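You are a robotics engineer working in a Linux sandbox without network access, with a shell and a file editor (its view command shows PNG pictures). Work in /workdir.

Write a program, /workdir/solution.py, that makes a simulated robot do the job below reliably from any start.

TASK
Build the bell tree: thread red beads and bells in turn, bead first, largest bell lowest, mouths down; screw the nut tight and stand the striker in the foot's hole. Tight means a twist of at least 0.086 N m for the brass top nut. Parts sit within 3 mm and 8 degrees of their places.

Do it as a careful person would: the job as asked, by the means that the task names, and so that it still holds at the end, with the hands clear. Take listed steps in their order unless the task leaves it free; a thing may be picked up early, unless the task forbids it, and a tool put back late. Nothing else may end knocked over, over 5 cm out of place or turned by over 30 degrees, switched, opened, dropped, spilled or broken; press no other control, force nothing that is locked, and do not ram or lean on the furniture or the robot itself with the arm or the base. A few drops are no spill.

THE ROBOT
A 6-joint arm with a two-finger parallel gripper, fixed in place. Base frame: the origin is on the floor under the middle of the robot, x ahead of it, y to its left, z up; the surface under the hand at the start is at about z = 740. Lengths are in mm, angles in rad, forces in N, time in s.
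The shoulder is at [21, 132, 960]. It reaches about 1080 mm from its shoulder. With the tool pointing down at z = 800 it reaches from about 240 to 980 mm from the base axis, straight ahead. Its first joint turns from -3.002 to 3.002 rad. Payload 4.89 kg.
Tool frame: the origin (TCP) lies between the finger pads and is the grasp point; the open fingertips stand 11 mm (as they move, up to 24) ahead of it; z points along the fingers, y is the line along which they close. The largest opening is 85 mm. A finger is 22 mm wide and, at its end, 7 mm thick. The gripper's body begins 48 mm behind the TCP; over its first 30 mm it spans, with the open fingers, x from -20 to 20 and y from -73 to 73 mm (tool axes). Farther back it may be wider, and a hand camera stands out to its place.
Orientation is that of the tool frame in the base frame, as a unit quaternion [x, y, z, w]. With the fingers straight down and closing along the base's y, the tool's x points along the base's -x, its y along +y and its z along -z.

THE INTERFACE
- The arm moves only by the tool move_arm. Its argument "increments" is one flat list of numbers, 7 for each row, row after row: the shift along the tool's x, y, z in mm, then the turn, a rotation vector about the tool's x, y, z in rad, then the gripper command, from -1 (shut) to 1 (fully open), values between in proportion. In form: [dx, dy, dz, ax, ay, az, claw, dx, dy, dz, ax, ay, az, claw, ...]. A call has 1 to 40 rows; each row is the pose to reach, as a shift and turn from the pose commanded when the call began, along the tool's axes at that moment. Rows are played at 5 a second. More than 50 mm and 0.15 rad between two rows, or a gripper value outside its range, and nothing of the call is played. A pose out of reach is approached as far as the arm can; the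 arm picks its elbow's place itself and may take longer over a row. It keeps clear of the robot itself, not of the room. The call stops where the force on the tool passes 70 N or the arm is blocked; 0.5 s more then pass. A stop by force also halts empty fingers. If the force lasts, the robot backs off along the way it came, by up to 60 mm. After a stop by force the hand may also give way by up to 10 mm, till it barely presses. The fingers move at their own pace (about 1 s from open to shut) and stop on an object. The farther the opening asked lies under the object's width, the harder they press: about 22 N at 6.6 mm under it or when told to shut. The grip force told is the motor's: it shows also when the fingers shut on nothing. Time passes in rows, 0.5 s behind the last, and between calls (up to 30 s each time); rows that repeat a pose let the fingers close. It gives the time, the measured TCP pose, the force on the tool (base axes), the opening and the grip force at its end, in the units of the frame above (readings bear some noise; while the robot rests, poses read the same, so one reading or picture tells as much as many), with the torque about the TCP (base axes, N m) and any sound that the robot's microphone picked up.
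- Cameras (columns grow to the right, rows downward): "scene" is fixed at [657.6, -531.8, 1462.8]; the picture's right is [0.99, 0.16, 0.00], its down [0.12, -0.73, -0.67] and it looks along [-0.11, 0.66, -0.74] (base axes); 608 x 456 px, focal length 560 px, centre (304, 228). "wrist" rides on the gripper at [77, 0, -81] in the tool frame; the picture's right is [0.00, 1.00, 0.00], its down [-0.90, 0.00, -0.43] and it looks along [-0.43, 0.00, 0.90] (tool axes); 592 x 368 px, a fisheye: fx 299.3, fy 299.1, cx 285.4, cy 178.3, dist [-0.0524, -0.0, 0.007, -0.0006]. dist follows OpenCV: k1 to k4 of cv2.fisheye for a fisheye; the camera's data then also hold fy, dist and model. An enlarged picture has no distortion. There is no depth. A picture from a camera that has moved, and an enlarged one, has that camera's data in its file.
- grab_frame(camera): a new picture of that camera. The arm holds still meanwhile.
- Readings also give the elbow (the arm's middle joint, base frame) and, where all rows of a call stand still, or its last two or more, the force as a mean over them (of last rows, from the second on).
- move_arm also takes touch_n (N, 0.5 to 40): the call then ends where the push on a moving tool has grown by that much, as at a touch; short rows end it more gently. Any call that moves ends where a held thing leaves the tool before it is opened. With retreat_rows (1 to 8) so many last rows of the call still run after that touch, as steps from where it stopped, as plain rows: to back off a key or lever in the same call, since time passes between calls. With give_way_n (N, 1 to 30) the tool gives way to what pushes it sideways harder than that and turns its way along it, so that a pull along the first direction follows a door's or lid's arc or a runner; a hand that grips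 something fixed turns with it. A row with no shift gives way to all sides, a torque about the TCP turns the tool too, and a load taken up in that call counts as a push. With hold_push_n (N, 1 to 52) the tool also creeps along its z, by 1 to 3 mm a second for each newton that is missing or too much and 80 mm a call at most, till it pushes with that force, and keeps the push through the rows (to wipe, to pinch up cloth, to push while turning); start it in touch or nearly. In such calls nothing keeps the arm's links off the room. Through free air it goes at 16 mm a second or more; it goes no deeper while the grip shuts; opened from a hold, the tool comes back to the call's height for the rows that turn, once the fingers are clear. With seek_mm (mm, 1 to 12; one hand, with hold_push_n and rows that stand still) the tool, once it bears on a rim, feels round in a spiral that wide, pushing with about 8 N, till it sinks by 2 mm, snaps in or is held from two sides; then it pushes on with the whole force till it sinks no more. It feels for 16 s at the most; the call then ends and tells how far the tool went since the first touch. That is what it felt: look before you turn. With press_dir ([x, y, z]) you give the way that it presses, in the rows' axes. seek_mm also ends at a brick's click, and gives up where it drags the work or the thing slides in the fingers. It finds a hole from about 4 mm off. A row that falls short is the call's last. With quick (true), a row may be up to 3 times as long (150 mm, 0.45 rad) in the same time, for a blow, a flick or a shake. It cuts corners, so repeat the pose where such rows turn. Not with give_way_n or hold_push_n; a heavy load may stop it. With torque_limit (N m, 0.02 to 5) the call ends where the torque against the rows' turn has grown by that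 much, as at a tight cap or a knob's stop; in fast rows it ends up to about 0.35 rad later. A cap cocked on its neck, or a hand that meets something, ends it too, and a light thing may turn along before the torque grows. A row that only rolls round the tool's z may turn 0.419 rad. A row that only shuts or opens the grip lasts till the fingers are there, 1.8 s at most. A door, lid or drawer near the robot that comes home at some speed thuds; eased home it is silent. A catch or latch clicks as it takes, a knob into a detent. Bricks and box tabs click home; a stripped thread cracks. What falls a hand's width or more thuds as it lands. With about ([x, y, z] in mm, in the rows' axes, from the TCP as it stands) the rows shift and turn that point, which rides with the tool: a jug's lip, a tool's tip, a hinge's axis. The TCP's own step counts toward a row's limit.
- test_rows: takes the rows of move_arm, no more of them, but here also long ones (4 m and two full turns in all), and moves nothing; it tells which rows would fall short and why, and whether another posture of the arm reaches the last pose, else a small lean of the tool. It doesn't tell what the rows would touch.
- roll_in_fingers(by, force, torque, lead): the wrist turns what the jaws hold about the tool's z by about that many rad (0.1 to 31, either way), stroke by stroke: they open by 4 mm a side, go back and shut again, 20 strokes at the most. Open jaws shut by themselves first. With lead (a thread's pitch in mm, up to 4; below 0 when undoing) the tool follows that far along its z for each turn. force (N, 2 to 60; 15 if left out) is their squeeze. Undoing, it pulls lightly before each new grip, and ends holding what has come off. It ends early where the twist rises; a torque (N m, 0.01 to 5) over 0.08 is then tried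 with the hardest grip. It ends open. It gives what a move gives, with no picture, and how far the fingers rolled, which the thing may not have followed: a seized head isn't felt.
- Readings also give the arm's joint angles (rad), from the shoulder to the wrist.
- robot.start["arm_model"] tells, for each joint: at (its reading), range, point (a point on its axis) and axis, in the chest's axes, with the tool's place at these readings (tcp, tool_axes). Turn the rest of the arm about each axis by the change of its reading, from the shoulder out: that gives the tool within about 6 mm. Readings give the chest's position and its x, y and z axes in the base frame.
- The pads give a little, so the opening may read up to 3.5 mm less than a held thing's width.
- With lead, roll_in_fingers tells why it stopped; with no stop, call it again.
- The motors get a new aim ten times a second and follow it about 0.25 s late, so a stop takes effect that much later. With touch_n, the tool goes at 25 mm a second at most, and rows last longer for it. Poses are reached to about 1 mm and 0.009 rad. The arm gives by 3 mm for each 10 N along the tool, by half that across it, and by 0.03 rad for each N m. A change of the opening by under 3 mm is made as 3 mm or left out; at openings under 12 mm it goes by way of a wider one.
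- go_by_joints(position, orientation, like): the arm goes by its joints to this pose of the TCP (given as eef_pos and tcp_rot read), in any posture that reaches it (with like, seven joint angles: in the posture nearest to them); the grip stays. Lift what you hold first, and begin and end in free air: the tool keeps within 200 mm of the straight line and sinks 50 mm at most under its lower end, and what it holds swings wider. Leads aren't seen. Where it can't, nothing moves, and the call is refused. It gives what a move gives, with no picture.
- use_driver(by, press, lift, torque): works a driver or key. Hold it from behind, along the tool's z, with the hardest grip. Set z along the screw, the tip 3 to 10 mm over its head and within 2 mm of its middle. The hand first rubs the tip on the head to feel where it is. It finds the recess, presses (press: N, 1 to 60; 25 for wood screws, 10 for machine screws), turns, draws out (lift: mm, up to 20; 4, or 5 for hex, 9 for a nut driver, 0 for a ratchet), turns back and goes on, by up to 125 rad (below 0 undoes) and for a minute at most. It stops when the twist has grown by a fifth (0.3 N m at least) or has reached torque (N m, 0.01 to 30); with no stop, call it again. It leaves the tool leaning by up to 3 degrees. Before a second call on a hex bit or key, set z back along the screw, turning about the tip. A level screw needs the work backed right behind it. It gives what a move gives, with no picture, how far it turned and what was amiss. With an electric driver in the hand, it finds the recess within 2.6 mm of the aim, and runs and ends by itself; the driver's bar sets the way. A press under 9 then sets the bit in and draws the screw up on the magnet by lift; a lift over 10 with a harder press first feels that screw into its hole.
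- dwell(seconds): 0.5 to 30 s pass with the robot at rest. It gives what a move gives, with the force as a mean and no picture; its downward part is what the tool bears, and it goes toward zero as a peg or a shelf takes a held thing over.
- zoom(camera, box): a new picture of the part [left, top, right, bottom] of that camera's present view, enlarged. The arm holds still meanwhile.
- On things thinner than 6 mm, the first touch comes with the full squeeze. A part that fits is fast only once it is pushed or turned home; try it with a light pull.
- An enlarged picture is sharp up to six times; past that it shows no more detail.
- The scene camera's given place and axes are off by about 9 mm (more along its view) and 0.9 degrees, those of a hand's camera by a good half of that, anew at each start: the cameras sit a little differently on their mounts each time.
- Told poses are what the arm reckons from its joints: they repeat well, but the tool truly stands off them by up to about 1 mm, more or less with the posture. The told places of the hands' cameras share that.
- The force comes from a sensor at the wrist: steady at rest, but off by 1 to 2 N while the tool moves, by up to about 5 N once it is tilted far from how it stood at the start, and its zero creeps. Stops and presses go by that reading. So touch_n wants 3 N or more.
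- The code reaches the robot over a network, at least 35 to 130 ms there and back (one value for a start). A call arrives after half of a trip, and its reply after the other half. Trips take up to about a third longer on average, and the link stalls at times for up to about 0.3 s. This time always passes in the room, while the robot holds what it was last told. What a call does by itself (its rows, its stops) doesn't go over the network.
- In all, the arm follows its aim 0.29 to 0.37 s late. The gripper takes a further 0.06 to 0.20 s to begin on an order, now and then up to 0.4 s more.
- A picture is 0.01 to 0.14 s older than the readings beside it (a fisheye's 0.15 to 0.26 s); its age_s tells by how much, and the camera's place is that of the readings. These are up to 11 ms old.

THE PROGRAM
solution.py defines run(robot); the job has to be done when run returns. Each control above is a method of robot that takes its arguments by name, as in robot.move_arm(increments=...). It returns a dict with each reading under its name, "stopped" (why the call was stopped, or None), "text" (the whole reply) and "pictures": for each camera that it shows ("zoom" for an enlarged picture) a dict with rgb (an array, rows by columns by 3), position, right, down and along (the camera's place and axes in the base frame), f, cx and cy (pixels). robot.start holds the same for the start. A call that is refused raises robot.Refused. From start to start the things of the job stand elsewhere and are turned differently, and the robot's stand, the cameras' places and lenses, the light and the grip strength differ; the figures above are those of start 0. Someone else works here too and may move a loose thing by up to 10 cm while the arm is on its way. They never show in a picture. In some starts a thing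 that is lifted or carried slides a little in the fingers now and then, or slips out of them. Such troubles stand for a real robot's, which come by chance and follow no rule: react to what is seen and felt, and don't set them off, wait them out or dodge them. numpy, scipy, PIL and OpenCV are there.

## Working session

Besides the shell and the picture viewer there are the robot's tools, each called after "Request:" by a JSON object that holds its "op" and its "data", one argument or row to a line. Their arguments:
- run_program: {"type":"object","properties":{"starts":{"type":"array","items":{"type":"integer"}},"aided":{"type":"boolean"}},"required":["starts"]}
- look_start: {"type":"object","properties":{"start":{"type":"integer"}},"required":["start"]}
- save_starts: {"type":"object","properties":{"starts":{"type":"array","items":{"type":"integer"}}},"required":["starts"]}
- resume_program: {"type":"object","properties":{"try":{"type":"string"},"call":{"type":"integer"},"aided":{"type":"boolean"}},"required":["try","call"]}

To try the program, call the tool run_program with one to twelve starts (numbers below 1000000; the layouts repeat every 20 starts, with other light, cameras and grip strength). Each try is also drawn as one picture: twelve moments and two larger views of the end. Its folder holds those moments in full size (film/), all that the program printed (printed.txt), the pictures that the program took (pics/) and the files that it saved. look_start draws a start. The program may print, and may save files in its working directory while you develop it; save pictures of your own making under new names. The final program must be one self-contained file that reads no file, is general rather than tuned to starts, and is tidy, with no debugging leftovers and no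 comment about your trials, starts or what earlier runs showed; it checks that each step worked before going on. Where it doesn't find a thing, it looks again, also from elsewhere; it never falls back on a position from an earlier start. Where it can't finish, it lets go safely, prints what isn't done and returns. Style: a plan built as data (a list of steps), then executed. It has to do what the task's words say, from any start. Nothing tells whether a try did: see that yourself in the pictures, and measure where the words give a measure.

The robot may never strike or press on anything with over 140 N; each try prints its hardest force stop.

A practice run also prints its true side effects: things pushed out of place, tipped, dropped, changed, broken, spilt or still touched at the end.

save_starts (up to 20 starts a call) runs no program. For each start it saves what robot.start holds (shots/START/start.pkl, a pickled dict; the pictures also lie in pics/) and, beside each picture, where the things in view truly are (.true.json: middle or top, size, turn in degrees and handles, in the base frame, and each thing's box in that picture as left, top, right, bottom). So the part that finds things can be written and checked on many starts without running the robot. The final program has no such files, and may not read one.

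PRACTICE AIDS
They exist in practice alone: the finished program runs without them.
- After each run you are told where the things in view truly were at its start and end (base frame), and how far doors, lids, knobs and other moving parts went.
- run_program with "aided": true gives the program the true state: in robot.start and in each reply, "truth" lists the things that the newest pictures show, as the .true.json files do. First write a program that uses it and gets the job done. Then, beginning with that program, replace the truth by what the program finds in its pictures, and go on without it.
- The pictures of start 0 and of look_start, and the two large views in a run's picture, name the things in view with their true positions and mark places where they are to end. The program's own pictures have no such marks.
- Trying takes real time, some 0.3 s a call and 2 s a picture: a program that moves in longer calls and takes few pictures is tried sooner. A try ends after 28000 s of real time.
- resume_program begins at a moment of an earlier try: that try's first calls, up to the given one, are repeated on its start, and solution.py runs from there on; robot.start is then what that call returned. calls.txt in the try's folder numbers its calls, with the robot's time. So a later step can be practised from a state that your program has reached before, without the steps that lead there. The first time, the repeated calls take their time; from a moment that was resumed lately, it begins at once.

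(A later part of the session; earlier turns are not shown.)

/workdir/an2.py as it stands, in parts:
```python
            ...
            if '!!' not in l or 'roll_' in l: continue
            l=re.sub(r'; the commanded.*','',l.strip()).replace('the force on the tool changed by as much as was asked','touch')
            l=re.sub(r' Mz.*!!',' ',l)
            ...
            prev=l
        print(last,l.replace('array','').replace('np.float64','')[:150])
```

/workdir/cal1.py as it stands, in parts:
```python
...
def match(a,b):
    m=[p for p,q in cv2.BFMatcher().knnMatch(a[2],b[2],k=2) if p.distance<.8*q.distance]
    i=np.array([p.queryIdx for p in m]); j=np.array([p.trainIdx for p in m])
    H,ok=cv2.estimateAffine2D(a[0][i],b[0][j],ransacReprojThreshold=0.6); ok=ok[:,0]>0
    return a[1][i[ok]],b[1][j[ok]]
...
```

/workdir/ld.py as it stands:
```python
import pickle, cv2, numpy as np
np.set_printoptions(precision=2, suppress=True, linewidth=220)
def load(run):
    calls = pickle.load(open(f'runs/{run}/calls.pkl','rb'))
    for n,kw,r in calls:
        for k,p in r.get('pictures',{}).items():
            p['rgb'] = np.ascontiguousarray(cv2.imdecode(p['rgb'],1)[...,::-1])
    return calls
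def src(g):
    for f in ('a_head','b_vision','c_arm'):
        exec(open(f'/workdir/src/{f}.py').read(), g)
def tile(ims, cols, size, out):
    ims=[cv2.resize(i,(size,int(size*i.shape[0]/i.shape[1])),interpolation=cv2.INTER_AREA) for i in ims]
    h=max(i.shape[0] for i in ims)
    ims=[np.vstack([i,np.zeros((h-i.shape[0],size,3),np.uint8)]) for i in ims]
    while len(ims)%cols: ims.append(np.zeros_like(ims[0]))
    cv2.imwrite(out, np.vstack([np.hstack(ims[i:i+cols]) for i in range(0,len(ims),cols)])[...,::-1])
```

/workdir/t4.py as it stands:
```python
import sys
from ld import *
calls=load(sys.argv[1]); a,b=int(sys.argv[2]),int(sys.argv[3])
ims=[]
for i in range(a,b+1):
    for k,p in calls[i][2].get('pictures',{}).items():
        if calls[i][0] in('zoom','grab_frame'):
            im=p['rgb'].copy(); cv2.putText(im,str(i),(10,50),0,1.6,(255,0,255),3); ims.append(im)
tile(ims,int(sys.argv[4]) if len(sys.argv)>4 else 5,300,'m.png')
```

Request:
{"op": "run_program", "data": {
  "starts": [63,64,65,66,67,68,69,70,71,72],
  "aided": true
}}

```text
start 63: the program ran to its end; ended at 381 s after 307 calls; force stops 0; side effects: none; picture: runs/024_start63/film.png
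truly, at the start (base frame, mm): bell tree stand middle [676.0, -2.0, 838.0], turned -90.0 degrees; red spacer bead middle [698.0, -125.0, 768.0], turned -90.0 degrees; largest chime bell middle [735.0, 246.0, 768.0], turned -95.0 degrees; red spacer bead middle [698.0, -190.0, 768.0], turned -90.0 degrees; large chime bell middle [815.0, 148.0, 768.0], turned -95.0 degrees; red spacer bead middle [698.0, -255.0, 768.0], turned -90.0 degrees; broad chime bell middle [639.0, 164.0, 768.0], turned -95.0 degrees; red spacer bead middle [633.0, -125.0, 768.0], turned -90.0 degrees; narrow chime bell middle [823.0, 237.0, 768.0], turned -95.0 degrees; red spacer bead middle [633.0, -190.0, 768.0], turned -90.0 degrees; little chime bell middle [648.0, 254.0, 768.0], turned -95.0 degrees; red spacer bead middle [633.0, -255.0, 768.0], turned -90.0 degrees; smallest chime bell middle [727.0, 156.0, 768.0], turned -95.0 degrees; wooden striker middle [766.0, -235.0, 791.0], turned -90.0 degrees; brass top nut middle [766.0, -145.0, 767.0], turned -90.0 degrees; bead board middle [698.0, -190.0, 752.0], turned -90.0 degrees
truly, at the end (base frame, mm): bell tree stand middle [676.0, -2.0, 838.0], turned -90.0 degrees; largest chime bell middle [676.0, -2.0, 783.0], turned -100.0 degrees; red spacer bead middle [676.0, -2.0, 830.0], turned -90.0 degrees; large chime bell middle [676.0, -2.0, 810.0], turned -99.0 degrees; red spacer bead middle [698.0, -255.0, 768.0], turned -90.0 degrees; broad chime bell middle [1017.0, 18.0, 750.0], turned -10.0 degrees; narrow chime bell middle [823.0, 237.0, 768.0], turned -95.0 degrees; red spacer bead middle [633.0, -190.0, 768.0], turned -90.0 degrees; little chime bell middle [648.0, 254.0, 768.0], turned -95.0 degrees; red spacer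 bead middle [633.0, -255.0, 768.0], turned -90.0 degrees; smallest chime bell middle [727.0, 156.0, 768.0], turned -95.0 degrees; wooden striker middle [766.0, -235.0, 791.0], turned -90.0 degrees; brass top nut middle [766.0, -145.0, 767.0], turned -90.0 degrees; bell board middle [731.0, 201.0, 749.0], turned -95.0 degrees; bead board middle [698.0, -190.0, 752.0], turned -90.0 degrees
While trying to thread the broad bell: a pose was out of reach.
While trying to thread the broad bell: a pose was out of reach.
While trying to thread the broad bell: a pose was out of reach.
FAILED thread the broad bell

start 64: the program ran to its end; ended at 659 s after 510 calls; force stops 0; side effects: none; picture: runs/024_start64/film.png
truly, at the start (base frame, mm): bell tree stand middle [636.0, 113.0, 838.0], turned -84.0 degrees; red spacer bead middle [603.0, -33.0, 768.0], turned -95.0 degrees; largest chime bell middle [593.0, 349.0, 768.0], turned -94.0 degrees; red spacer bead middle [597.0, -98.0, 768.0], turned -95.0 degrees; large chime bell middle [676.0, 254.0, 768.0], turned -94.0 degrees; red spacer bead middle [592.0, -162.0, 768.0], turned -95.0 degrees; broad chime bell middle [500.0, 264.0, 768.0], turned -94.0 degrees; red spacer bead middle [538.0, -27.0, 768.0], turned -95.0 degrees; narrow chime bell middle [681.0, 343.0, 768.0], turned -94.0 degrees; red spacer bead middle [532.0, -92.0, 768.0], turned -95.0 degrees; little chime bell middle [505.0, 354.0, 768.0], turned -94.0 degrees; red spacer bead middle [527.0, -157.0, 768.0], turned -95.0 degrees; smallest chime bell middle [588.0, 259.0, 768.0], turned -94.0 degrees; wooden striker middle [661.0, -148.0, 791.0], turned -95.0 degrees; brass top nut middle [669.0, -58.0, 767.0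], turned -95.0 degrees; bell board middle [591.0, 304.0, 749.0], turned -94.0 degrees
truly, at the end (base frame, mm): bell tree stand middle [635.0, 113.0, 838.0], turned -84.0 degrees; largest chime bell middle [635.0, 113.0, 783.0], turned -83.0 degrees; large chime bell middle [635.0, 113.0, 810.0], turned -71.0 degrees; broad chime bell middle [635.0, 112.0, 837.0], turned -76.0 degrees; narrow chime bell middle [635.0, 112.0, 864.0], turned -88.0 degrees; red spacer bead middle [616.0, 15.0, 749.0], turned -133.0 degrees; little chime bell middle [635.0, 112.0, 890.0], turned -92.0 degrees; smallest chime bell middle [588.0, 259.0, 768.0], turned -94.0 degrees; wooden striker middle [661.0, -148.0, 791.0], turned -95.0 degrees; brass top nut middle [669.0, -58.0, 767.0], turned -95.0 degrees; bead board middle [597.0, -98.0, 752.0], turned -95.0 degrees; bell board middle [591.0, 304.0, 749.0], turned -94.0 degrees
While trying to thread the bead: the fingers met something.
While trying to thread the bead: the fingers met something.
While trying to thread the bead: the fingers met something.
While trying to thread the bead: the fingers met something.
FAILED thread the bead

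start 65: the program ran to its end; ended at 1041 s after 718 calls; force stops 0; side effects: none; picture: runs/024_start65/film.png
truly, at the start (base frame, mm): bell tree stand middle [420.0, 654.0, 838.0], turned -36.0 degrees; red spacer bead middle [511.0, 547.0, 768.0], turned -45.0 degrees; largest chime bell middle [244.0, 814.0, 768.0], turned -43.0 degrees; red spacer bead middle [557.0, 501.0, 768.0], turned -45.0 degrees; large chime bell middle [370.0, 817.0, 768.0], turned -43.0 degrees; red spacer bead middle [603.0, 455.0, 768.0], turned -45.0 degrees; broad chime bell middle [250.0, 689.0, 768.0], turned -43.0 degrees; red spacer bead middle [465.0, 501.0, 768.0], turned -45.0 degrees; narrow chime bell middle [304.0, 879.0, 768.0], turned -43.0 degrees; red spacer bead middle [511.0, 455.0, 768.0], turned -45.0 degrees; little chime bell middle [184.0, 750.0, 768.0], turned -43.0 degrees; red spacer bead middle [557.0, 409.0, 768.0], turned -45.0 degrees; smallest chime bell middle [310.0, 753.0, 768.0], turned -43.0 degrees; wooden striker middle [637.0, 517.0, 791.0], turned -45.0 degrees; brass top nut middle [573.0, 581.0, 767.0], turned -45.0 degrees; bead board middle [557.0, 501.0, 752.0], turned -45.0 degrees
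truly, at the end (base frame, mm): bell tree stand middle [354.0, 604.0, 838.0], turned -36.0 degrees; largest chime bell middle [354.0, 604.0, 783.0], turned -136.0 degrees; large chime bell middle [354.0, 604.0, 810.0], turned -40.0 degrees; broad chime bell middle [354.0, 603.0, 837.0], turned -38.0 degrees; narrow chime bell middle [354.0, 603.0, 864.0], turned -43.0 degrees; little chime bell middle [353.0, 603.0, 891.0], turned -30.0 degrees; smallest chime bell middle [353.0, 603.0, 917.0], turned 72.0 degrees; wooden striker middle [394.0, 574.0, 794.0], turned 41.0 degrees; brass top nut middle [354.0, 604.0, 936.0], turned -87.0 degrees; bell board middle [277.0, 784.0, 749.0], turned -43.0 degrees; bead board middle [557.0, 501.0, 752.0], turned -45.0 degrees
truly, parts that move: large keepsake box lid turns from 0 (shut) to 102 (open) degrees: 102 at the start, 102 to 102 on the way, 102 at the end
While trying to find and measure the stand: the rod's tip isn't seen.
built

start 66: the program ran to its end; ended at 880 s after 600 calls; force stops 0; side effects: none; picture: runs/024_start66/film.png
truly, at the start (base frame, mm): bell tree stand middle [704.0, 58.0, 838.0], turned -85.0 degrees; red spacer bead middle [691.0, -79.0, 768.0], turned -89.0 degrees; largest chime bell middle [720.0, 300.0, 768.0], turned -85.0 degrees; red spacer bead middle [692.0, -144.0, 768.0], turned -89.0 degrees; large chime bell middle [815.0, 217.0, 768.0], turned -85.0 degrees; red spacer bead middle [693.0, -209.0, 768.0], turned -89.0 degrees; broad chime bell middle [640.0, 202.0, 768.0], turned -85.0 degrees; red spacer bead middle [626.0, -80.0, 768.0], turned -89.0 degrees; narrow chime bell middle [807.0, 307.0, 768.0], turned -85.0 degrees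; red spacer bead middle [627.0, -145.0, 768.0], turned -89.0 degrees; little chime bell middle [632.0, 292.0, 768.0], turned -85.0 degrees; red spacer bead middle [628.0, -210.0, 768.0], turned -89.0 degrees; smallest chime bell middle [727.0, 210.0, 768.0], turned -85.0 degrees; wooden striker middle [761.0, -188.0, 791.0], turned -89.0 degrees; brass top nut middle [759.0, -98.0, 767.0], turned -89.0 degrees; bell board middle [724.0, 255.0, 749.0], turned -85.0 degrees
truly, at the end (base frame, mm): bell tree stand middle [704.0, 58.0, 838.0], turned -85.0 degrees; largest chime bell middle [704.0, 58.0, 783.0], turned -86.0 degrees; large chime bell middle [704.0, 58.0, 810.0], turned -87.0 degrees; broad chime bell middle [704.0, 58.0, 837.0], turned -87.0 degrees; narrow chime bell middle [704.0, 58.0, 864.0], turned -88.0 degrees; little chime bell middle [704.0, 58.0, 891.0], turned -88.0 degrees; smallest chime bell middle [704.0, 58.0, 917.0], turned -170.0 degrees; wooden striker middle [868.0, -297.0, 747.0], turned -137.0 degrees; brass top nut middle [704.0, 58.0, 936.0], turned -138.0 degrees; folded teal t-shirt middle [875.0, -558.0, 774.0], turned -90.0 degrees; folded teal t-shirt middle [880.0, -558.0, 754.0], turned -90.0 degrees; large keepsake box lid middle [1035.0, -590.0, 942.0], turned to 102.0 degrees (shut 0.0, open 102.0); large keepsake box middle [878.0, -590.0, 782.0], turned -90.0 degrees; bead board middle [692.0, -144.0, 752.0], turned -89.0 degrees; yellow baby t-shirt middle [486.0, -607.0, 772.0], its own corners (two of the hem, then the upper outer ends) [[451.0, -551.0, 742.0], [465.0, -591.0, 742.0], [437.0, -686.0, 744.0], [579.0, -570.0, 741.0]], the middle of its top edge [532.0, -686.0, 749.0], 25% lying open
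truly, parts that move: large keepsake box lid turns from 0 (shut) to 102 (open) degrees: 102 at the start, 102 to 102 on the way, 102 at the end
While trying to stand the striker in the foot's hole: there is no room for the hand at the striker.
While trying to stand the striker in the foot's hole: there is no room for the hand at the striker.
While trying to stand the striker in the foot's hole: there is no room for the hand at the striker.
FAILED stand the striker in the foot's hole

start 67: the program ran to its end; ended at 961 s after 621 calls; force stops 0; side effects: none; picture: runs/024_start67/film.png
truly, at the start (base frame, mm): bell tree stand middle [615.0, -39.0, 838.0], turned -79.0 degrees; red spacer bead middle [607.0, -183.0, 768.0], turned -95.0 degrees; largest chime bell middle [601.0, 201.0, 768.0], turned -93.0 degrees; red spacer bead middle [601.0, -247.0, 768.0], turned -95.0 degrees; large chime bell middle [684.0, 107.0, 768.0], turned -93.0 degrees; red spacer bead middle [594.0, -312.0, 768.0], turned -95.0 degrees; broad chime bell middle [508.0, 116.0, 768.0], turned -93.0 degrees; red spacer bead middle [542.0, -177.0, 768.0], turned -95.0 degrees; narrow chime bell middle [688.0, 197.0, 768.0], turned -93.0 degrees; red spacer bead middle [536.0, -241.0, 768.0], turned -95.0 degrees; little chime bell middle [513.0, 206.0, 768.0], turned -93.0 degrees; red spacer bead middle [530.0, -306.0, 768.0], turned -95.0 degrees; smallest chime bell middle [596.0, 111.0, 768.0], turned -93.0 degrees; wooden striker middle [664.0, -299.0, 791.0], turned -95.0 degrees; brass top nut middle [673.0, -209.0, 767.0], turned -95.0 degrees; bell board middle [598.0, 156.0, 749.0], turned -93.0 degrees
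truly, at the end (base frame, mm): bell tree stand middle [615.0, -39.0, 838.0], turned -79.0 degrees; largest chime bell middle [614.0, -38.0, 783.0], turned -83.0 degrees; large chime bell middle [615.0, -39.0, 810.0], turned -93.0 degrees; broad chime bell middle [614.0, -38.0, 837.0], turned -93.0 degrees; narrow chime bell middle [614.0, -38.0, 864.0], turned -95.0 degrees; little chime bell middle [614.0, -39.0, 891.0], turned -95.0 degrees; smallest chime bell middle [614.0, -39.0, 917.0], turned -28.0 degrees; wooden striker middle [624.0, -88.0, 794.0], turned 7.0 degrees; brass top nut middle [615.0, -39.0, 936.0], turned -152.0 degrees; bell board middle [598.0, 156.0, 749.0], turned -93.0 degrees; bead board middle [601.0, -247.0, 752.0], turned -95.0 degrees
built

start 68: the program ran to its end; ended at 985 s after 662 calls; force stops 0; side effects: none; picture: runs/024_start68/film.png
truly, at the start (base frame, mm): bell tree stand middle [596.0, 9.0, 838.0], turned -92.0 degrees; red spacer bead middle [598.0, -125.0, 768.0], turned -90.0 degrees; largest chime bell middle [590.0, 260.0, 768.0], turned -84.0 degrees; red spacer bead middle [598.0, -190.0, 768.0], turned -90.0 degrees; large chime bell middle [687.0, 180.0, 768.0], turned -84.0 degrees; red spacer bead middle [598.0, -255.0, 768.0], turned -90.0 degrees; broad chime bell middle [512.0, 160.0, 768.0], turned -84.0 degrees; red spacer bead middle [533.0, -125.0, 768.0], turned -90.0 degrees; narrow chime bell middle [677.0, 269.0, 768.0], turned -84.0 degrees; red spacer bead middle [533.0, -190.0, 768.0], turned -90.0 degrees; little chime bell middle [502.0, 250.0, 768.0], turned -84.0 degrees; red spacer bead middle [533.0, -255.0, 768.0], turned -90.0 degrees; smallest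 chime bell middle [600.0, 170.0, 768.0], turned -84.0 degrees; wooden striker middle [666.0, -235.0, 791.0], turned -90.0 degrees; brass top nut middle [666.0, -145.0, 767.0], turned -90.0 degrees; yellow baby t-shirt middle [386.0, -657.0, 772.0], its own corners (two of the hem, then the upper outer ends) [[351.0, -602.0, 742.0], [365.0, -641.0, 742.0], [337.0, -736.0, 744.0], [479.0, -620.0, 741.0]], the middle of its top edge [432.0, -736.0, 749.0], 25% lying open
truly, at the end (base frame, mm): bell tree stand middle [596.0, 9.0, 838.0], turned -92.0 degrees; largest chime bell middle [596.0, 8.0, 783.0], turned -79.0 degrees; large chime bell middle [596.0, 8.0, 810.0], turned -91.0 degrees; broad chime bell middle [596.0, 9.0, 837.0], turned 147.0 degrees; narrow chime bell middle [596.0, 9.0, 864.0], turned -84.0 degrees; little chime bell middle [596.0, 9.0, 891.0], turned -88.0 degrees; smallest chime bell middle [595.0, 9.0, 917.0], turned -80.0 degrees; wooden striker middle [594.0, -41.0, 794.0], turned -4.0 degrees; brass top nut middle [596.0, 9.0, 936.0], turned 67.0 degrees; bead board middle [598.0, -192.0, 752.0], turned -90.0 degrees; bell board middle [595.0, 215.0, 749.0], turned -84.0 degrees
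built

start 69: the program ran to its end; ended at 1114 s after 884 calls; force stops 0; side effects: none; picture: runs/024_start69/film.png
truly, at the start (base frame, mm): bell tree stand middle [763.0, 4.0, 838.0], turned -83.0 degrees; red spacer bead middle [739.0, -137.0, 768.0], turned -86.0 degrees; largest chime bell middle [740.0, 246.0, 768.0], turned -91.0 degrees; red spacer bead middle [743.0, -202.0, 768.0], turned -86.0 degrees; large chime bell middle [827.0, 155.0, 768.0], turned -91.0 degrees; red spacer bead middle [748.0, -267.0, 768.0], turned -86.0 degrees; broad chime bell middle [651.0, 158.0, 768.0], turned -91.0 degrees; red spacer bead middle [674.0, -142.0, 768.0], turned -86.0 degrees; narrow chime bell middle [828.0, 245.0, 768.0], turned -91.0 degrees; red spacer bead middle [678.0, -207.0, 768.0], turned -86.0 degrees; little chime bell middle [652.0, 248.0, 768.0], turned -91.0 degrees; red spacer bead middle [683.0, -271.0, 768.0], turned -86.0 degrees; smallest chime bell middle [739.0, 156.0, 768.0], turned -91.0 degrees; wooden striker middle [814.0, -243.0, 791.0], turned -86.0 degrees; brass top nut middle [808.0, -153.0, 767.0], turned -86.0 degrees; bead board middle [743.0, -202.0, 752.0], turned -86.0 degrees
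truly, at the end (base frame, mm): bell tree stand middle [764.0, 4.0, 838.0], turned -83.0 degrees; largest chime bell middle [764.0, 4.0, 783.0], turned -7.0 degrees; large chime bell middle [764.0, 4.0, 810.0], turned -93.0 degrees; broad chime bell middle [763.0, 4.0, 837.0], turned -96.0 degrees; narrow chime bell middle [763.0, 4.0, 863.0], turned -94.0 degrees; little chime bell middle [763.0, 4.0, 890.0], turned -94.0 degrees; smallest chime bell middle [763.0, 4.0, 917.0], turned 154.0 degrees; wooden striker middle [814.0, -243.0, 791.0], turned -86.0 degrees; brass top nut middle [781.0, -77.0, 749.0], turned -105.0 degrees; bead board middle [743.0, -202.0, 752.0], turned -86.0 degrees
truly, parts that move: large keepsake box lid turns from 0 (shut) to 102 (open) degrees: 102 at the start, 102 to 102 on the way, 102 at the end
While trying to thread the largest bell: the largest bell doesn't go into its place.
While trying to thread the largest bell: the largest bell doesn't go into its place.
While trying to screw the nut tight: there is no room for the hand at the nut.
While trying to screw the nut tight: there is no room for the hand at the nut.
While trying to screw the nut tight: there is no room for the hand at the nut.
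FAILED screw the nut tight

start 70: the program ran to its end; ended at 570 s after 488 calls; force stops 0; side effects: none; picture: runs/024_start70/film.png
truly, at the start (base frame, mm): bell tree stand middle [633.0, -38.0, 838.0], turned -89.0 degrees; red spacer bead middle [609.0, -178.0, 768.0], turned -96.0 degrees; largest chime bell middle [616.0, 197.0, 768.0], turned -89.0 degrees; red spacer bead middle [602.0, -243.0, 768.0], turned -96.0 degrees; large chime bell middle [705.0, 108.0, 768.0], turned -89.0 degrees; red spacer bead middle [596.0, -308.0, 768.0], turned -96.0 degrees; broad chime bell middle [529.0, 106.0, 768.0], turned -89.0 degrees; red spacer bead middle [544.0, -172.0, 768.0], turned -96.0 degrees; narrow chime bell middle [704.0, 198.0, 768.0], turned -89.0 degrees; red spacer bead middle [538.0, -237.0, 768.0], turned -96.0 degrees; little chime bell middle [528.0, 196.0, 768.0], turned -89.0 degrees; red spacer bead middle [532.0, -301.0, 768.0], turned -96.0 degrees; smallest chime bell middle [617.0, 107.0, 768.0], turned -89.0 degrees; wooden striker middle [666.0, -294.0, 791.0], turned -96.0 degrees; brass top nut middle [674.0, -205.0, 767.0], turned -96.0 degrees; bead board middle [602.0, -243.0, 752.0], turned -96.0 degrees
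truly, at the end (base frame, mm): bell tree stand middle [633.0, -38.0, 838.0], turned -89.0 degrees; largest chime bell middle [633.0, -37.0, 783.0], turned -85.0 degrees; large chime bell middle [634.0, -37.0, 810.0], turned -91.0 degrees; broad chime bell middle [633.0, -37.0, 837.0], turned -86.0 degrees; narrow chime bell middle [634.0, -37.0, 863.0], turned -86.0 degrees; little chime bell middle [634.0, -38.0, 890.0], turned -93.0 degrees; red spacer bead middle [633.0, -38.0, 910.0], turned -96.0 degrees; smallest chime bell middle [676.0, -25.0, 778.0], turned 175.0 degrees; wooden striker middle [666.0, -295.0, 791.0], turned -95.0 degrees; brass top nut middle [674.0, -205.0, 767.0], turned -95.0 degrees; bead board middle [602.0, -244.0, 752.0], turned -95.0 degrees; bell board middle [616.0, 152.0, 749.0], turned -89.0 degrees
While trying to thread the smallest bell: there is no room for the hand at the smallest bell.
While trying to thread the smallest bell: there is no room for the hand at the smallest bell.
While trying to thread the smallest bell: there is no room for the hand at the smallest bell.
FAILED thread the smallest bell

start 71: the program ran to its end; ended at 970 s after 618 calls; force stops 0; side effects: none; picture: runs/024_start71/film.png
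truly, at the start (base frame, mm): bell tree stand middle [574.0, 13.0, 838.0], turned -79.0 degrees; red spacer bead middle [595.0, -139.0, 768.0], turned -90.0 degrees; largest chime bell middle [624.0, 253.0, 768.0], turned -87.0 degrees; red spacer bead middle [595.0, -204.0, 768.0], turned -90.0 degrees; large chime bell middle [717.0, 168.0, 768.0], turned -87.0 degrees; red spacer bead middle [596.0, -269.0, 768.0], turned -90.0 degrees; broad chime bell middle [542.0, 158.0, 768.0], turned -87.0 degrees; red spacer bead middle [530.0, -139.0, 768.0], turned -90.0 degrees; narrow chime bell middle [712.0, 258.0, 768.0], turned -87.0 degrees; red spacer bead middle [530.0, -204.0, 768.0], turned -90.0 degrees; little chime bell middle [536.0, 248.0, 768.0], turned -87.0 degrees; red spacer bead middle [531.0, -269.0, 768.0], turned -90.0 degrees; smallest chime bell middle [629.0, 163.0, 768.0], turned -87.0 degrees; wooden striker middle [664.0, -248.0, 791.0], turned -90.0 degrees; brass top nut middle [663.0, -158.0, 767.0], turned -90.0 degrees; bell board middle [627.0, 208.0, 749.0], turned -87.0 degrees
truly, at the end (base frame, mm): bell tree stand middle [574.0, 13.0, 838.0], turned -79.0 degrees; largest chime bell middle [574.0, 14.0, 783.0], turned -85.0 degrees; large chime bell middle [574.0, 13.0, 810.0], turned -88.0 degrees; broad chime bell middle [574.0, 13.0, 837.0], turned -88.0 degrees; narrow chime bell middle [574.0, 13.0, 864.0], turned -86.0 degrees; little chime bell middle [574.0, 14.0, 891.0], turned -90.0 degrees; smallest chime bell middle [574.0, 13.0, 917.0], turned 11.0 degrees; wooden striker middle [583.0, -36.0, 794.0], turned 7.0 degrees; brass top nut middle [574.0, 13.0, 936.0], turned -140.0 degrees; bead board middle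 [595.0, -204.0, 752.0], turned -90.0 degrees; bell board middle [627.0, 208.0, 749.0], turned -87.0 degrees
built

start 72: the program ran to its end; ended at 1139 s after 752 calls; force stops 0; side effects: none; picture: runs/024_start72/film.png
truly, at the start (base frame, mm): bell tree stand middle [745.0, -43.0, 838.0], turned -85.0 degrees; red spacer bead middle [699.0, -173.0, 768.0], turned -92.0 degrees; largest chime bell middle [718.0, 205.0, 768.0], turned -82.0 degrees; red spacer bead middle [697.0, -238.0, 768.0], turned -92.0 degrees; large chime bell middle [818.0, 129.0, 768.0], turned -82.0 degrees; red spacer bead middle [694.0, -303.0, 768.0], turned -92.0 degrees; broad chime bell middle [644.0, 103.0, 768.0], turned -82.0 degrees; red spacer bead middle [634.0, -170.0, 768.0], turned -92.0 degrees; narrow chime bell middle [805.0, 218.0, 768.0], turned -82.0 degrees; red spacer bead middle [632.0, -235.0, 768.0], turned -92.0 degrees; little chime bell middle [631.0, 192.0, 768.0], turned -82.0 degrees; red spacer bead middle [629.0, -300.0, 768.0], turned -92.0 degrees; smallest chime bell middle [731.0, 116.0, 768.0], turned -82.0 degrees; wooden striker middle [763.0, -286.0, 791.0], turned -92.0 degrees; brass top nut middle [767.0, -196.0, 767.0], turned -92.0 degrees; bead board middle [697.0, -238.0, 752.0], turned -92.0 degrees
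truly, at the end (base frame, mm): bell tree stand middle [745.0, -43.0, 838.0], turned -85.0 degrees; largest chime bell middle [746.0, -44.0, 783.0], turned -91.0 degrees; large chime bell middle [745.0, -43.0, 810.0], turned -91.0 degrees; broad chime bell middle [745.0, -43.0, 837.0], turned -86.0 degrees; narrow chime bell middle [745.0, -43.0, 864.0], turned -87.0 degrees; little chime bell middle [745.0, -43.0, 891.0], turned -85.0 degrees; smallest chime bell middle [745.0, -43.0, 917.0], turned -100.0 degrees; wooden striker middle [749.0, -93.0, 794.0], turned -12.0 degrees; brass top nut middle [745.0, -43.0, 936.0], turned -120.0 degrees; bead board middle [697.0, -238.0, 752.0], turned -92.0 degrees; bell board middle [725.0, 161.0, 749.0], turned -82.0 degrees
truly, parts that move: large keepsake box lid turns from 0 (shut) to 102 (open) degrees: 102 at the start, 102 to 102 on the way, 102 at the end
built
```

```bash
cd /workdir && cat > an3.py <<'EOF'
import sys,re
# one line per staged release: where it landed, how it went on
for run in sys.argv[1:]:
    L=open(f'runs/{run}/dbg.txt').read().split('\n'); last='0'; cur=None; out=[]
    for l in L:
        m=re.match(r'\s+#(\d+)',l)
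        if m: last=m.group(1)
        if l.startswith('====='): cur=None
        if l.startswith('INJECT') or (l.startswith('TROUBLE') and cur is None and 'slipped' in l):
            cur=[last,l[:24].replace('TROUBLE the','NAT').replace('INJECT ','')]; out.append(cur); seen=0
        elif cur is not None:
            if l.startswith('    TRUE new'):
                v=[round(float(x)) for x in re.search(r'\[(.*)\]',l).group(1).split()]
                s=f"{v}t{l.split()[-1]}".replace(' ','')
                if v[2]<800 and seen<3: cur.append(s); seen+=1
            elif l.startswith('setting'): cur.append('setup'); seen=0
            elif l.startswith('TROUBLE') and 'slipped' not in l: cur.append('!'+l[8:30])
            elif l.startswith(('FAILED','CHECK')): cur.append(l[:12])
    print('##',run)
    for c in out: print('  ',' '.join(c))
EOF
python3 an3.py $(ls runs | grep ^024)
```

```text
## 024_start63
   207 broad bell [1039,31,764]t90 [1017,18,750]t180 !a pose was out of reac !a pose was out of reac !a pose was out of reac FAILED
## 024_start64
   147 large bell [672,234,768]t0
   230 broad bell [535,233,768]t0
   285 bead [616,15,749]t90
## 024_start65
   98 bead [452,519,768]t0 [354,604,776]t0
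   157 largest bell [316,751,775]t14 [354,604,783]t0
   274 bead [572,504,767]t90 [561,429,767]t90 [568,433,767]t90
   471 little bell [231,721,768]t0
   587 smallest bell [352,664,776]t0
## 024_start66
   202 broad bell
   397 smallest bell [932,175,750]t0 [924,173,750]t0
   532 striker [877,-284,747]t86 [868,-297,747]t86 !there is no room for t [880,-558,754]t0 !there is no room for t !there is no room for t FAILED
## 024_start67
   156 large bell [682,90,768]t0
   237 broad bell [505,118,768]t0
   375 little bell [540,156,768]t0
   458 smallest bell [695,96,770]t128 setup [515,209,768]t0
   546 nut
## 024_start68
   145 large bell
   228 broad bell [647,15,776]t179 setup [677,182,768]t0
   350 narrow bell [669,225,768]t0
   462 bead [488,-106,767]t90 [447,-218,749]t90 [446,-222,749]t90 setup [589,259,768]t180
   556 smallest bell [606,128,768]t0
## 024_start69
   91 largest bell [783,41,776]t0 !the largest bell doesn [753,39,776]t0 !the largest bell doesn [742,31,786]t21
   343 broad bell [693,110,768]t0
   431 narrow bell
   486 bead [773,-125,768]t0
   539 little bell [663,227,768]t0
   600 bead [855,-353,749]t90 [929,-609,754]t0 setup [740,246,768]t0
   697 smallest bell [1009,58,754]t98 [894,93,751]t171 setup [652,198,770]t128 setup [829,240,768]t0
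   826 nut [781,-77,749]t130 !there is no room for t !there is no room for t !there is no room for t FAILED
## 024_start70
   158 large bell [697,80,768]t0
   430 smallest bell [690,-34,778]t124 [676,-25,778]t128 !there is no room for t !there is no room for t !there is no room for t FAILED
## 024_start71
   89 largest bell [574,14,783]t0
   282 narrow bell
   421 smallest bell [611,55,776]t0
   494 nut [611,-1,781]t1 [614,-6,775]t0 setup [625,253,767]t0
## 024_start72
   203 broad bell [646,-30,750]t180 setup [818,116,768]t0
   306 bead [620,-443,749]t90
   565 smallest bell [734,99,768]t0
   631 nut [767,-169,767]t0
   692 striker [784,-199,765]t86 [749,-93,794]t0
```

```bash
cd /workdir && sed -n '/#91 /,/#260 /p' runs/024_start69/dbg.txt | grep -v "dwell\|zoom\|grab_frame" | sed 's/; the commanded.*//; s/the force on the tool changed by as much as was asked/touch/; s/Mz [-0-9.]* //; s/np.float64//g; s/array//g' | awk '/TRUE held/{if($0==p)next;p=$0}1' | cut -c1-170 | grep -v "^      #.*F \[[^]]*\] w [0-9.]* 0\.[0-9]  $" | head -100
```

```text
      #91 move_ 110.6 [762.2, 136.5, 984.7] F [-0.1, -0.4, -0.5] w 56.4 21.5  
    TRUE held largest chime bell [-0.82 -0.53 21.7 ] tilt 0
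INJECT largest bell
      #92 move_ 112.4 [790.6, 3.9, 984.9] F [-0.3, 0.2, -0.1] w 68.9 0.0  !! heard: thud
    TRUE new largest chime bell [783.  41. 776.] tilt 0
grip doubtful 68.9 0.0
TROUBLE the largest bell slipped out of the fingers
survey [790.5    4.   757.58] [('largest bell', [782.0, 41.0, 766.0], 0.49), ('nut', [805.0, 7.0, 766.0], 1.55)]
track [ 0.15 -0.13  0.  ] 746
seated? largest bell ((24.647761138270198), 9.913383701236468)
  pose ((0.0), (0.0), (6.0))
survey [739.09 245.7  757.58] []
not there largest bell 115
survey [739.09 245.7  757.58] [('broad bell', [650.0, 157.0, 758.0], 0.18), ('large bell', [826.0, 155.0, 758.0], 0.26), ('little bell', [651.0, 247.0, 758.0], 0.13), ('n
examined largest bell 4 (([782.25,  41.18, 774.57]), ([-0.01,  0.  ,  1.  ]), (764.242146568563), 0.1783230198074827)
  pose ((-1.2000000000000002), (0.14999999999999997), (6.0))
survey [782.25  41.18 757.58] [('largest bell', [782.0, 41.0, 766.0], 0.13)]
  look largest bell [781.99  41.19 765.58] 0.13
  pose ((0.10000000000000009), (-0.15), (6.0))
  look largest bell [782.07  40.9  765.58] 0.21
  look largest bell [782.11  40.84 765.58] 0.21
      #136 move_ 159.2 [784.8, 41.6, 789.0] F [-0.2, 0.2, 0.0] w 76.4 0.0 {'touch_n': 5} 
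      #137 move_ 161.1 [785.3, 40.7, 789.0] F [0.1, 0.6, 0.0] w 55.6 20.9  
    TRUE held largest chime bell [ 0.39 -0.45 23.21] tilt 0
  width 55.6
      #138 move_ 162.2 [785.0, 40.6, 808.9] F [-0.3, 0.9, -1.7] w 55.6 21.0  
    TRUE held largest chime bell [ 0.1  -0.38 23.06] tilt 0
      #139 move_ 163.9 [785.3, 40.7, 984.7] F [-0.1, 0.9, -1.9] w 55.6 21.5  
    TRUE held largest chime bell [ 0.43 -0.45 22.91] tilt 0
      #140 move_ 164.8 [791.5, 4.1, 984.5] F [0.6, 0.4, -1.6] w 55.6 21.3  
    TRUE held largest chime bell [ 0.45 -0.06 23.72] tilt 0
    TRUE held largest chime bell [ 0.49 -0.44 22.82] tilt 0
track [ 0.28 -0.17  0.  ] 927
  held [-0.39  0.   23.63] free (([20.14, -1.46,  7.14]), 2.1117757806024917) flat [ 8.11 -2.1  24.92]
  held [20.14 -1.46  7.14]
      #144 move_ 167.5 [782.3, 4.7, 946.5] F [-0.5, 0.5, -0.7] w 55.6 20.8  
    TRUE held largest chime bell [ 0.41 -0.64 22.71] tilt 1
      #145 move_ 169.3 [782.1, 5.3, 939.1] F [-1.2, 0.6, 0.2] w 55.6 21.3 {'touch_n': 7} !! stopped in row 6: touch
    TRUE held largest chime bell [-1.17 -0.24 25.1 ] tilt 32
  TOUCH at 1.52
      #146 move_ 170.5 [782.0, 5.6, 938.6] F [-0.7, 0.8, 0.0] w 55.6 21.2 {'touch_n': 7} !! stopped in row 3: touch
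    TRUE held largest chime bell [-1.34 -0.54 25.58] tilt 36
  TOUCH at 2.02
      #147 move_ 187.8 [776.1, 3.2, 935.9] F [-1.3, -0.3, 1.9] w 54.3 19.4 {'hold_push_n': 5, 'seek_mm': 4, 'press_dir': [-0.14971268393500986, 0.001061780520589406, 0.98
    TRUE held largest chime bell [-0.98 -0.32 29.98] tilt 62
      #148 move_ 188.9 [776.0, 3.5, 935.9] F [-0.3, 0.7, 0.3] w 54.3 18.6 {'touch_n': 7} !! stopped in row 3: touch
    TRUE held largest chime bell [-1.04 -0.46 29.97] tilt 62
  TOUCH at 4.64
TROUBLE the largest bell doesn't go into its place
    TRUE held largest chime bell [-1.04 -0.42 29.98] tilt 62
      #152 move_ 191.2 [776.2, 3.6, 984.3] F [0.0, 0.2, -1.6] w 54.3 18.8  
    TRUE held largest chime bell [-0.9  -0.51 30.4 ] tilt 62
      #153 move_ 192.1 [785.2, 41.4, 984.6] F [-0.3, 0.4, -1.0] w 54.3 19.0  
    TRUE held largest chime bell [-0.77 -0.17 29.71] tilt 62
      #154 move_ 193.4 [785.4, 41.4, 876.8] F [-0.4, 0.6, -0.6] w 54.3 19.0  
    TRUE held largest chime bell [-0.56 -0.14 29.94] tilt 62
      #155 move_ 194.5 [785.0, 41.3, 818.4] F [0.3, 0.5, -1.2] w 54.3 19.4  
    TRUE held largest chime bell [-0.91 -0.08 29.48] tilt 62
      #156 move_ 195.7 [785.0, 41.3, 816.0] F [-0.5, 0.8, -0.2] w 54.3 19.1 {'touch_n': 5} !! stopped in row 3: touch
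    TRUE held largest chime bell [-0.01 -0.02 30.23] tilt 62
    TRUE new largest chime bell [753.  39. 776.] tilt 0
track [-0.11  0.08  0.  ] 696
seated? largest bell ((-26.44362877619176), 11.509749351037227)
  pose ((1.6), (-0.15), (4.247237059507597))
survey [782.11  40.84 757.58] [('largest bell', [753.0, 38.0, 766.0], 0.82)]
not there largest bell 115
survey [782.11  40.84 757.58] [('largest bell', [752.0, 39.0, 766.0], 0.39), ('large bell', [825.0, 154.0, 758.0], 0.28), ('smallest bell', [737.0, 155.0, 758.0], 0.17), 
  pose ((1.3000000000000003), (-0.15), (4.247237059507597))
survey [751.81  38.65 757.58] [('largest bell', [752.0, 39.0, 766.0], 0.14)]
  look largest bell [752.27  38.76 765.58] 0.14
  pose ((1.3000000000000003), (-0.15), (4.247237059507597))
  look largest bell [752.24  38.77 765.58] 0.3
  look largest bell [752.23  38.83 765.58] 0.35
      #181 move_ 229.0 [753.1, 41.5, 788.7] F [0.3, -0.1, 0.4] w 66.4 0.0 {'touch_n': 5} 
      #182 move_ 230.7 [753.2, 41.7, 788.9] F [0.0, -0.2, 0.1] w 55.6 21.4  
    TRUE held largest chime bell [-0.2  -0.26 23.01] tilt 0
  width 55.6
      #183 move_ 231.7 [752.7, 41.7, 808.8] F [-0.5, -0.6, -1.0] w 55.6 21.5  
    TRUE held largest chime bell [-0.05  0.22 22.93] tilt 0
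      #184 move_ 233.4 [753.2, 41.7, 984.7] F [-0.3, -0.9, -2.0] w 55.6 21.3  
    TRUE held largest chime bell [-0.17 -0.26 22.81] tilt 0
      #185 move_ 236.3 [792.1, 3.4, 984.6] F [0.2, 0.9, -0.7] w 55.6 21.8  
    TRUE held largest chime bell [ 0.24 -0.39 22.77] tilt 0
    TRUE held largest chime bell [ 0.12 -0.49 22.96] tilt 0
track [ 0.56 -0.07  0.  ] 939
  held [-0.39  0.   23.51] free (([20.68, -1.89,  6.52]), 2.1890637662015546) flat [14.56  0.12 25.71]
  held [20.68 -1.89  6.52]
      #189 move_ 239.0 [783.3, 5.9, 946.3] F [0.2, 0.7, -0.3] w 55.6 21.9  
    TRUE held largest chime bell [ 0.49 -0.89 22.5 ] tilt 0
      #190 move_ 240.7 [782.9, 5.6, 939.5] F [-2.4, -0.4, -0.4] w 55.6 21.6 {'touch_n': 7} !! stopped in row 6: touch
    TRUE held largest chime bell [-1.28 -0.6  24.47] tilt 28
  TOUCH at 0.53
      #191 move_ 242.1 [782.2, 5.5, 938.3] F [-4.3, -0.2, 1.4] w 55.6 21.9 {'touch_n': 7} !! stopped in row 4: touch
    TRUE held largest chime bell [-1.19 -0.47 25.3 ] tilt 34
  TOUCH at 1.73
      #192 move_ 259.2 [784.6, 1.7, 938.2] F [-4.3, -0.2, 2.6] w 55.6 21.5 {'hold_push_n': 5, 'seek_mm': 4, 'press_dir': [-0.14535746535724695, -0.00013151084441058003, 0
    TRUE held largest chime bell [ 0.21  0.36 26.4 ] tilt 46
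      #193 move_ 260.5 [784.1, 2.4, 936.4] F [-3.6, 0.6, 2.0] w 55.1 20.4 {'touch_n': 7} !! stopped in row 4: touch
    TRUE held largest chime bell [ 0.43 -0.51 27.67] tilt 54
  TOUCH at 3.62
```

```bash
cd /workdir && python3 t4.py 024_start69 141 143 4 && cp m.png m1.png && python3 t4.py 024_start69 186 188 4 && cp m.png m2.png && python3 - <<'EOF'
import cv2,numpy as np
a=cv2.imread('/workdir/m1.png')[:,:600];b=cv2.imread('/workdir/m2.png')[:,:600]
cv2.imwrite('/workdir/m.png',cv2.resize(np.hstack([a,b]),None,fx=1.3,fy=1.3))
EOF
cat runs/02[234]_*/dbg.txt | grep "  held .* free" | sed 's/np.float64//g; s/array//g' | python3 -c "
import sys,re,numpy as np
m=[]
for l in sys.stdin:
    v=[float(x) for x in re.findall(r'-?\d+\.?\d*(?:e[-+]?\d+)?',l)]
    if len(v)==10: m.append(v)
    else: print(l)
m=np.array(m); print(len(m)); print(np.percentile(m[:,6],[50,90,99,100]))
for v in m[np.argsort(-m[:,6])[:14]]: print(v)
"
```

```text
418
[0.04701355 0.22099434 0.65519212 2.18906377]
[-0.39        0.         23.51       20.68       -1.89        6.52
  2.18906377 14.56        0.12       25.71      ]
[-0.39        0.         23.63       20.14       -1.46        7.14
  2.11177578  8.11       -2.1        24.92      ]
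[-0.15        0.         26.42       -0.5         0.68       26.86
  0.68566997 -0.17        0.72       26.42      ]
[-0.39       -0.         26.12       -0.76        0.83       26.14
  0.68401155 -0.75        0.84       26.12      ]
[-0.19        0.         26.12       -0.73        0.72       26.71
  0.65626323 -0.3         0.74       26.12      ]
[ 0.07       -0.         25.92        0.04       -0.32       24.32
  0.64996261 -1.13       -0.15       25.93      ]
[ 0.36        0.         26.12       -0.34       -0.06       26.83
  0.64099217  0.2        -0.11       26.12      ]
[ 0.05       -0.         26.32       -0.23       -0.59       26.59
  0.61285034 -0.03       -0.61       26.32      ]
[-0.69        0.         26.12       -0.79        0.69       26.35
  0.60411937 -0.62        0.71       26.12      ]
[ 0.23        0.         26.32       -0.25        0.97       26.33
  0.56713999 -0.24        0.97       26.32      ]
[ 0.1         0.         25.92       -0.36        0.05       26.09
  0.54983186 -0.23        0.04       25.92      ]
[ 0.34       0.        26.32       0.38       0.26      26.43
  0.5406419  0.46       0.26      26.32     ]
[ 0.12       -0.         26.02        0.12       -0.22       26.61
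  0.47072135  0.57       -0.24       26.02      ]
[-0.05       0.        26.52       0.04       0.56      26.14
  0.4333701 -0.26       0.56      26.52     ]
```

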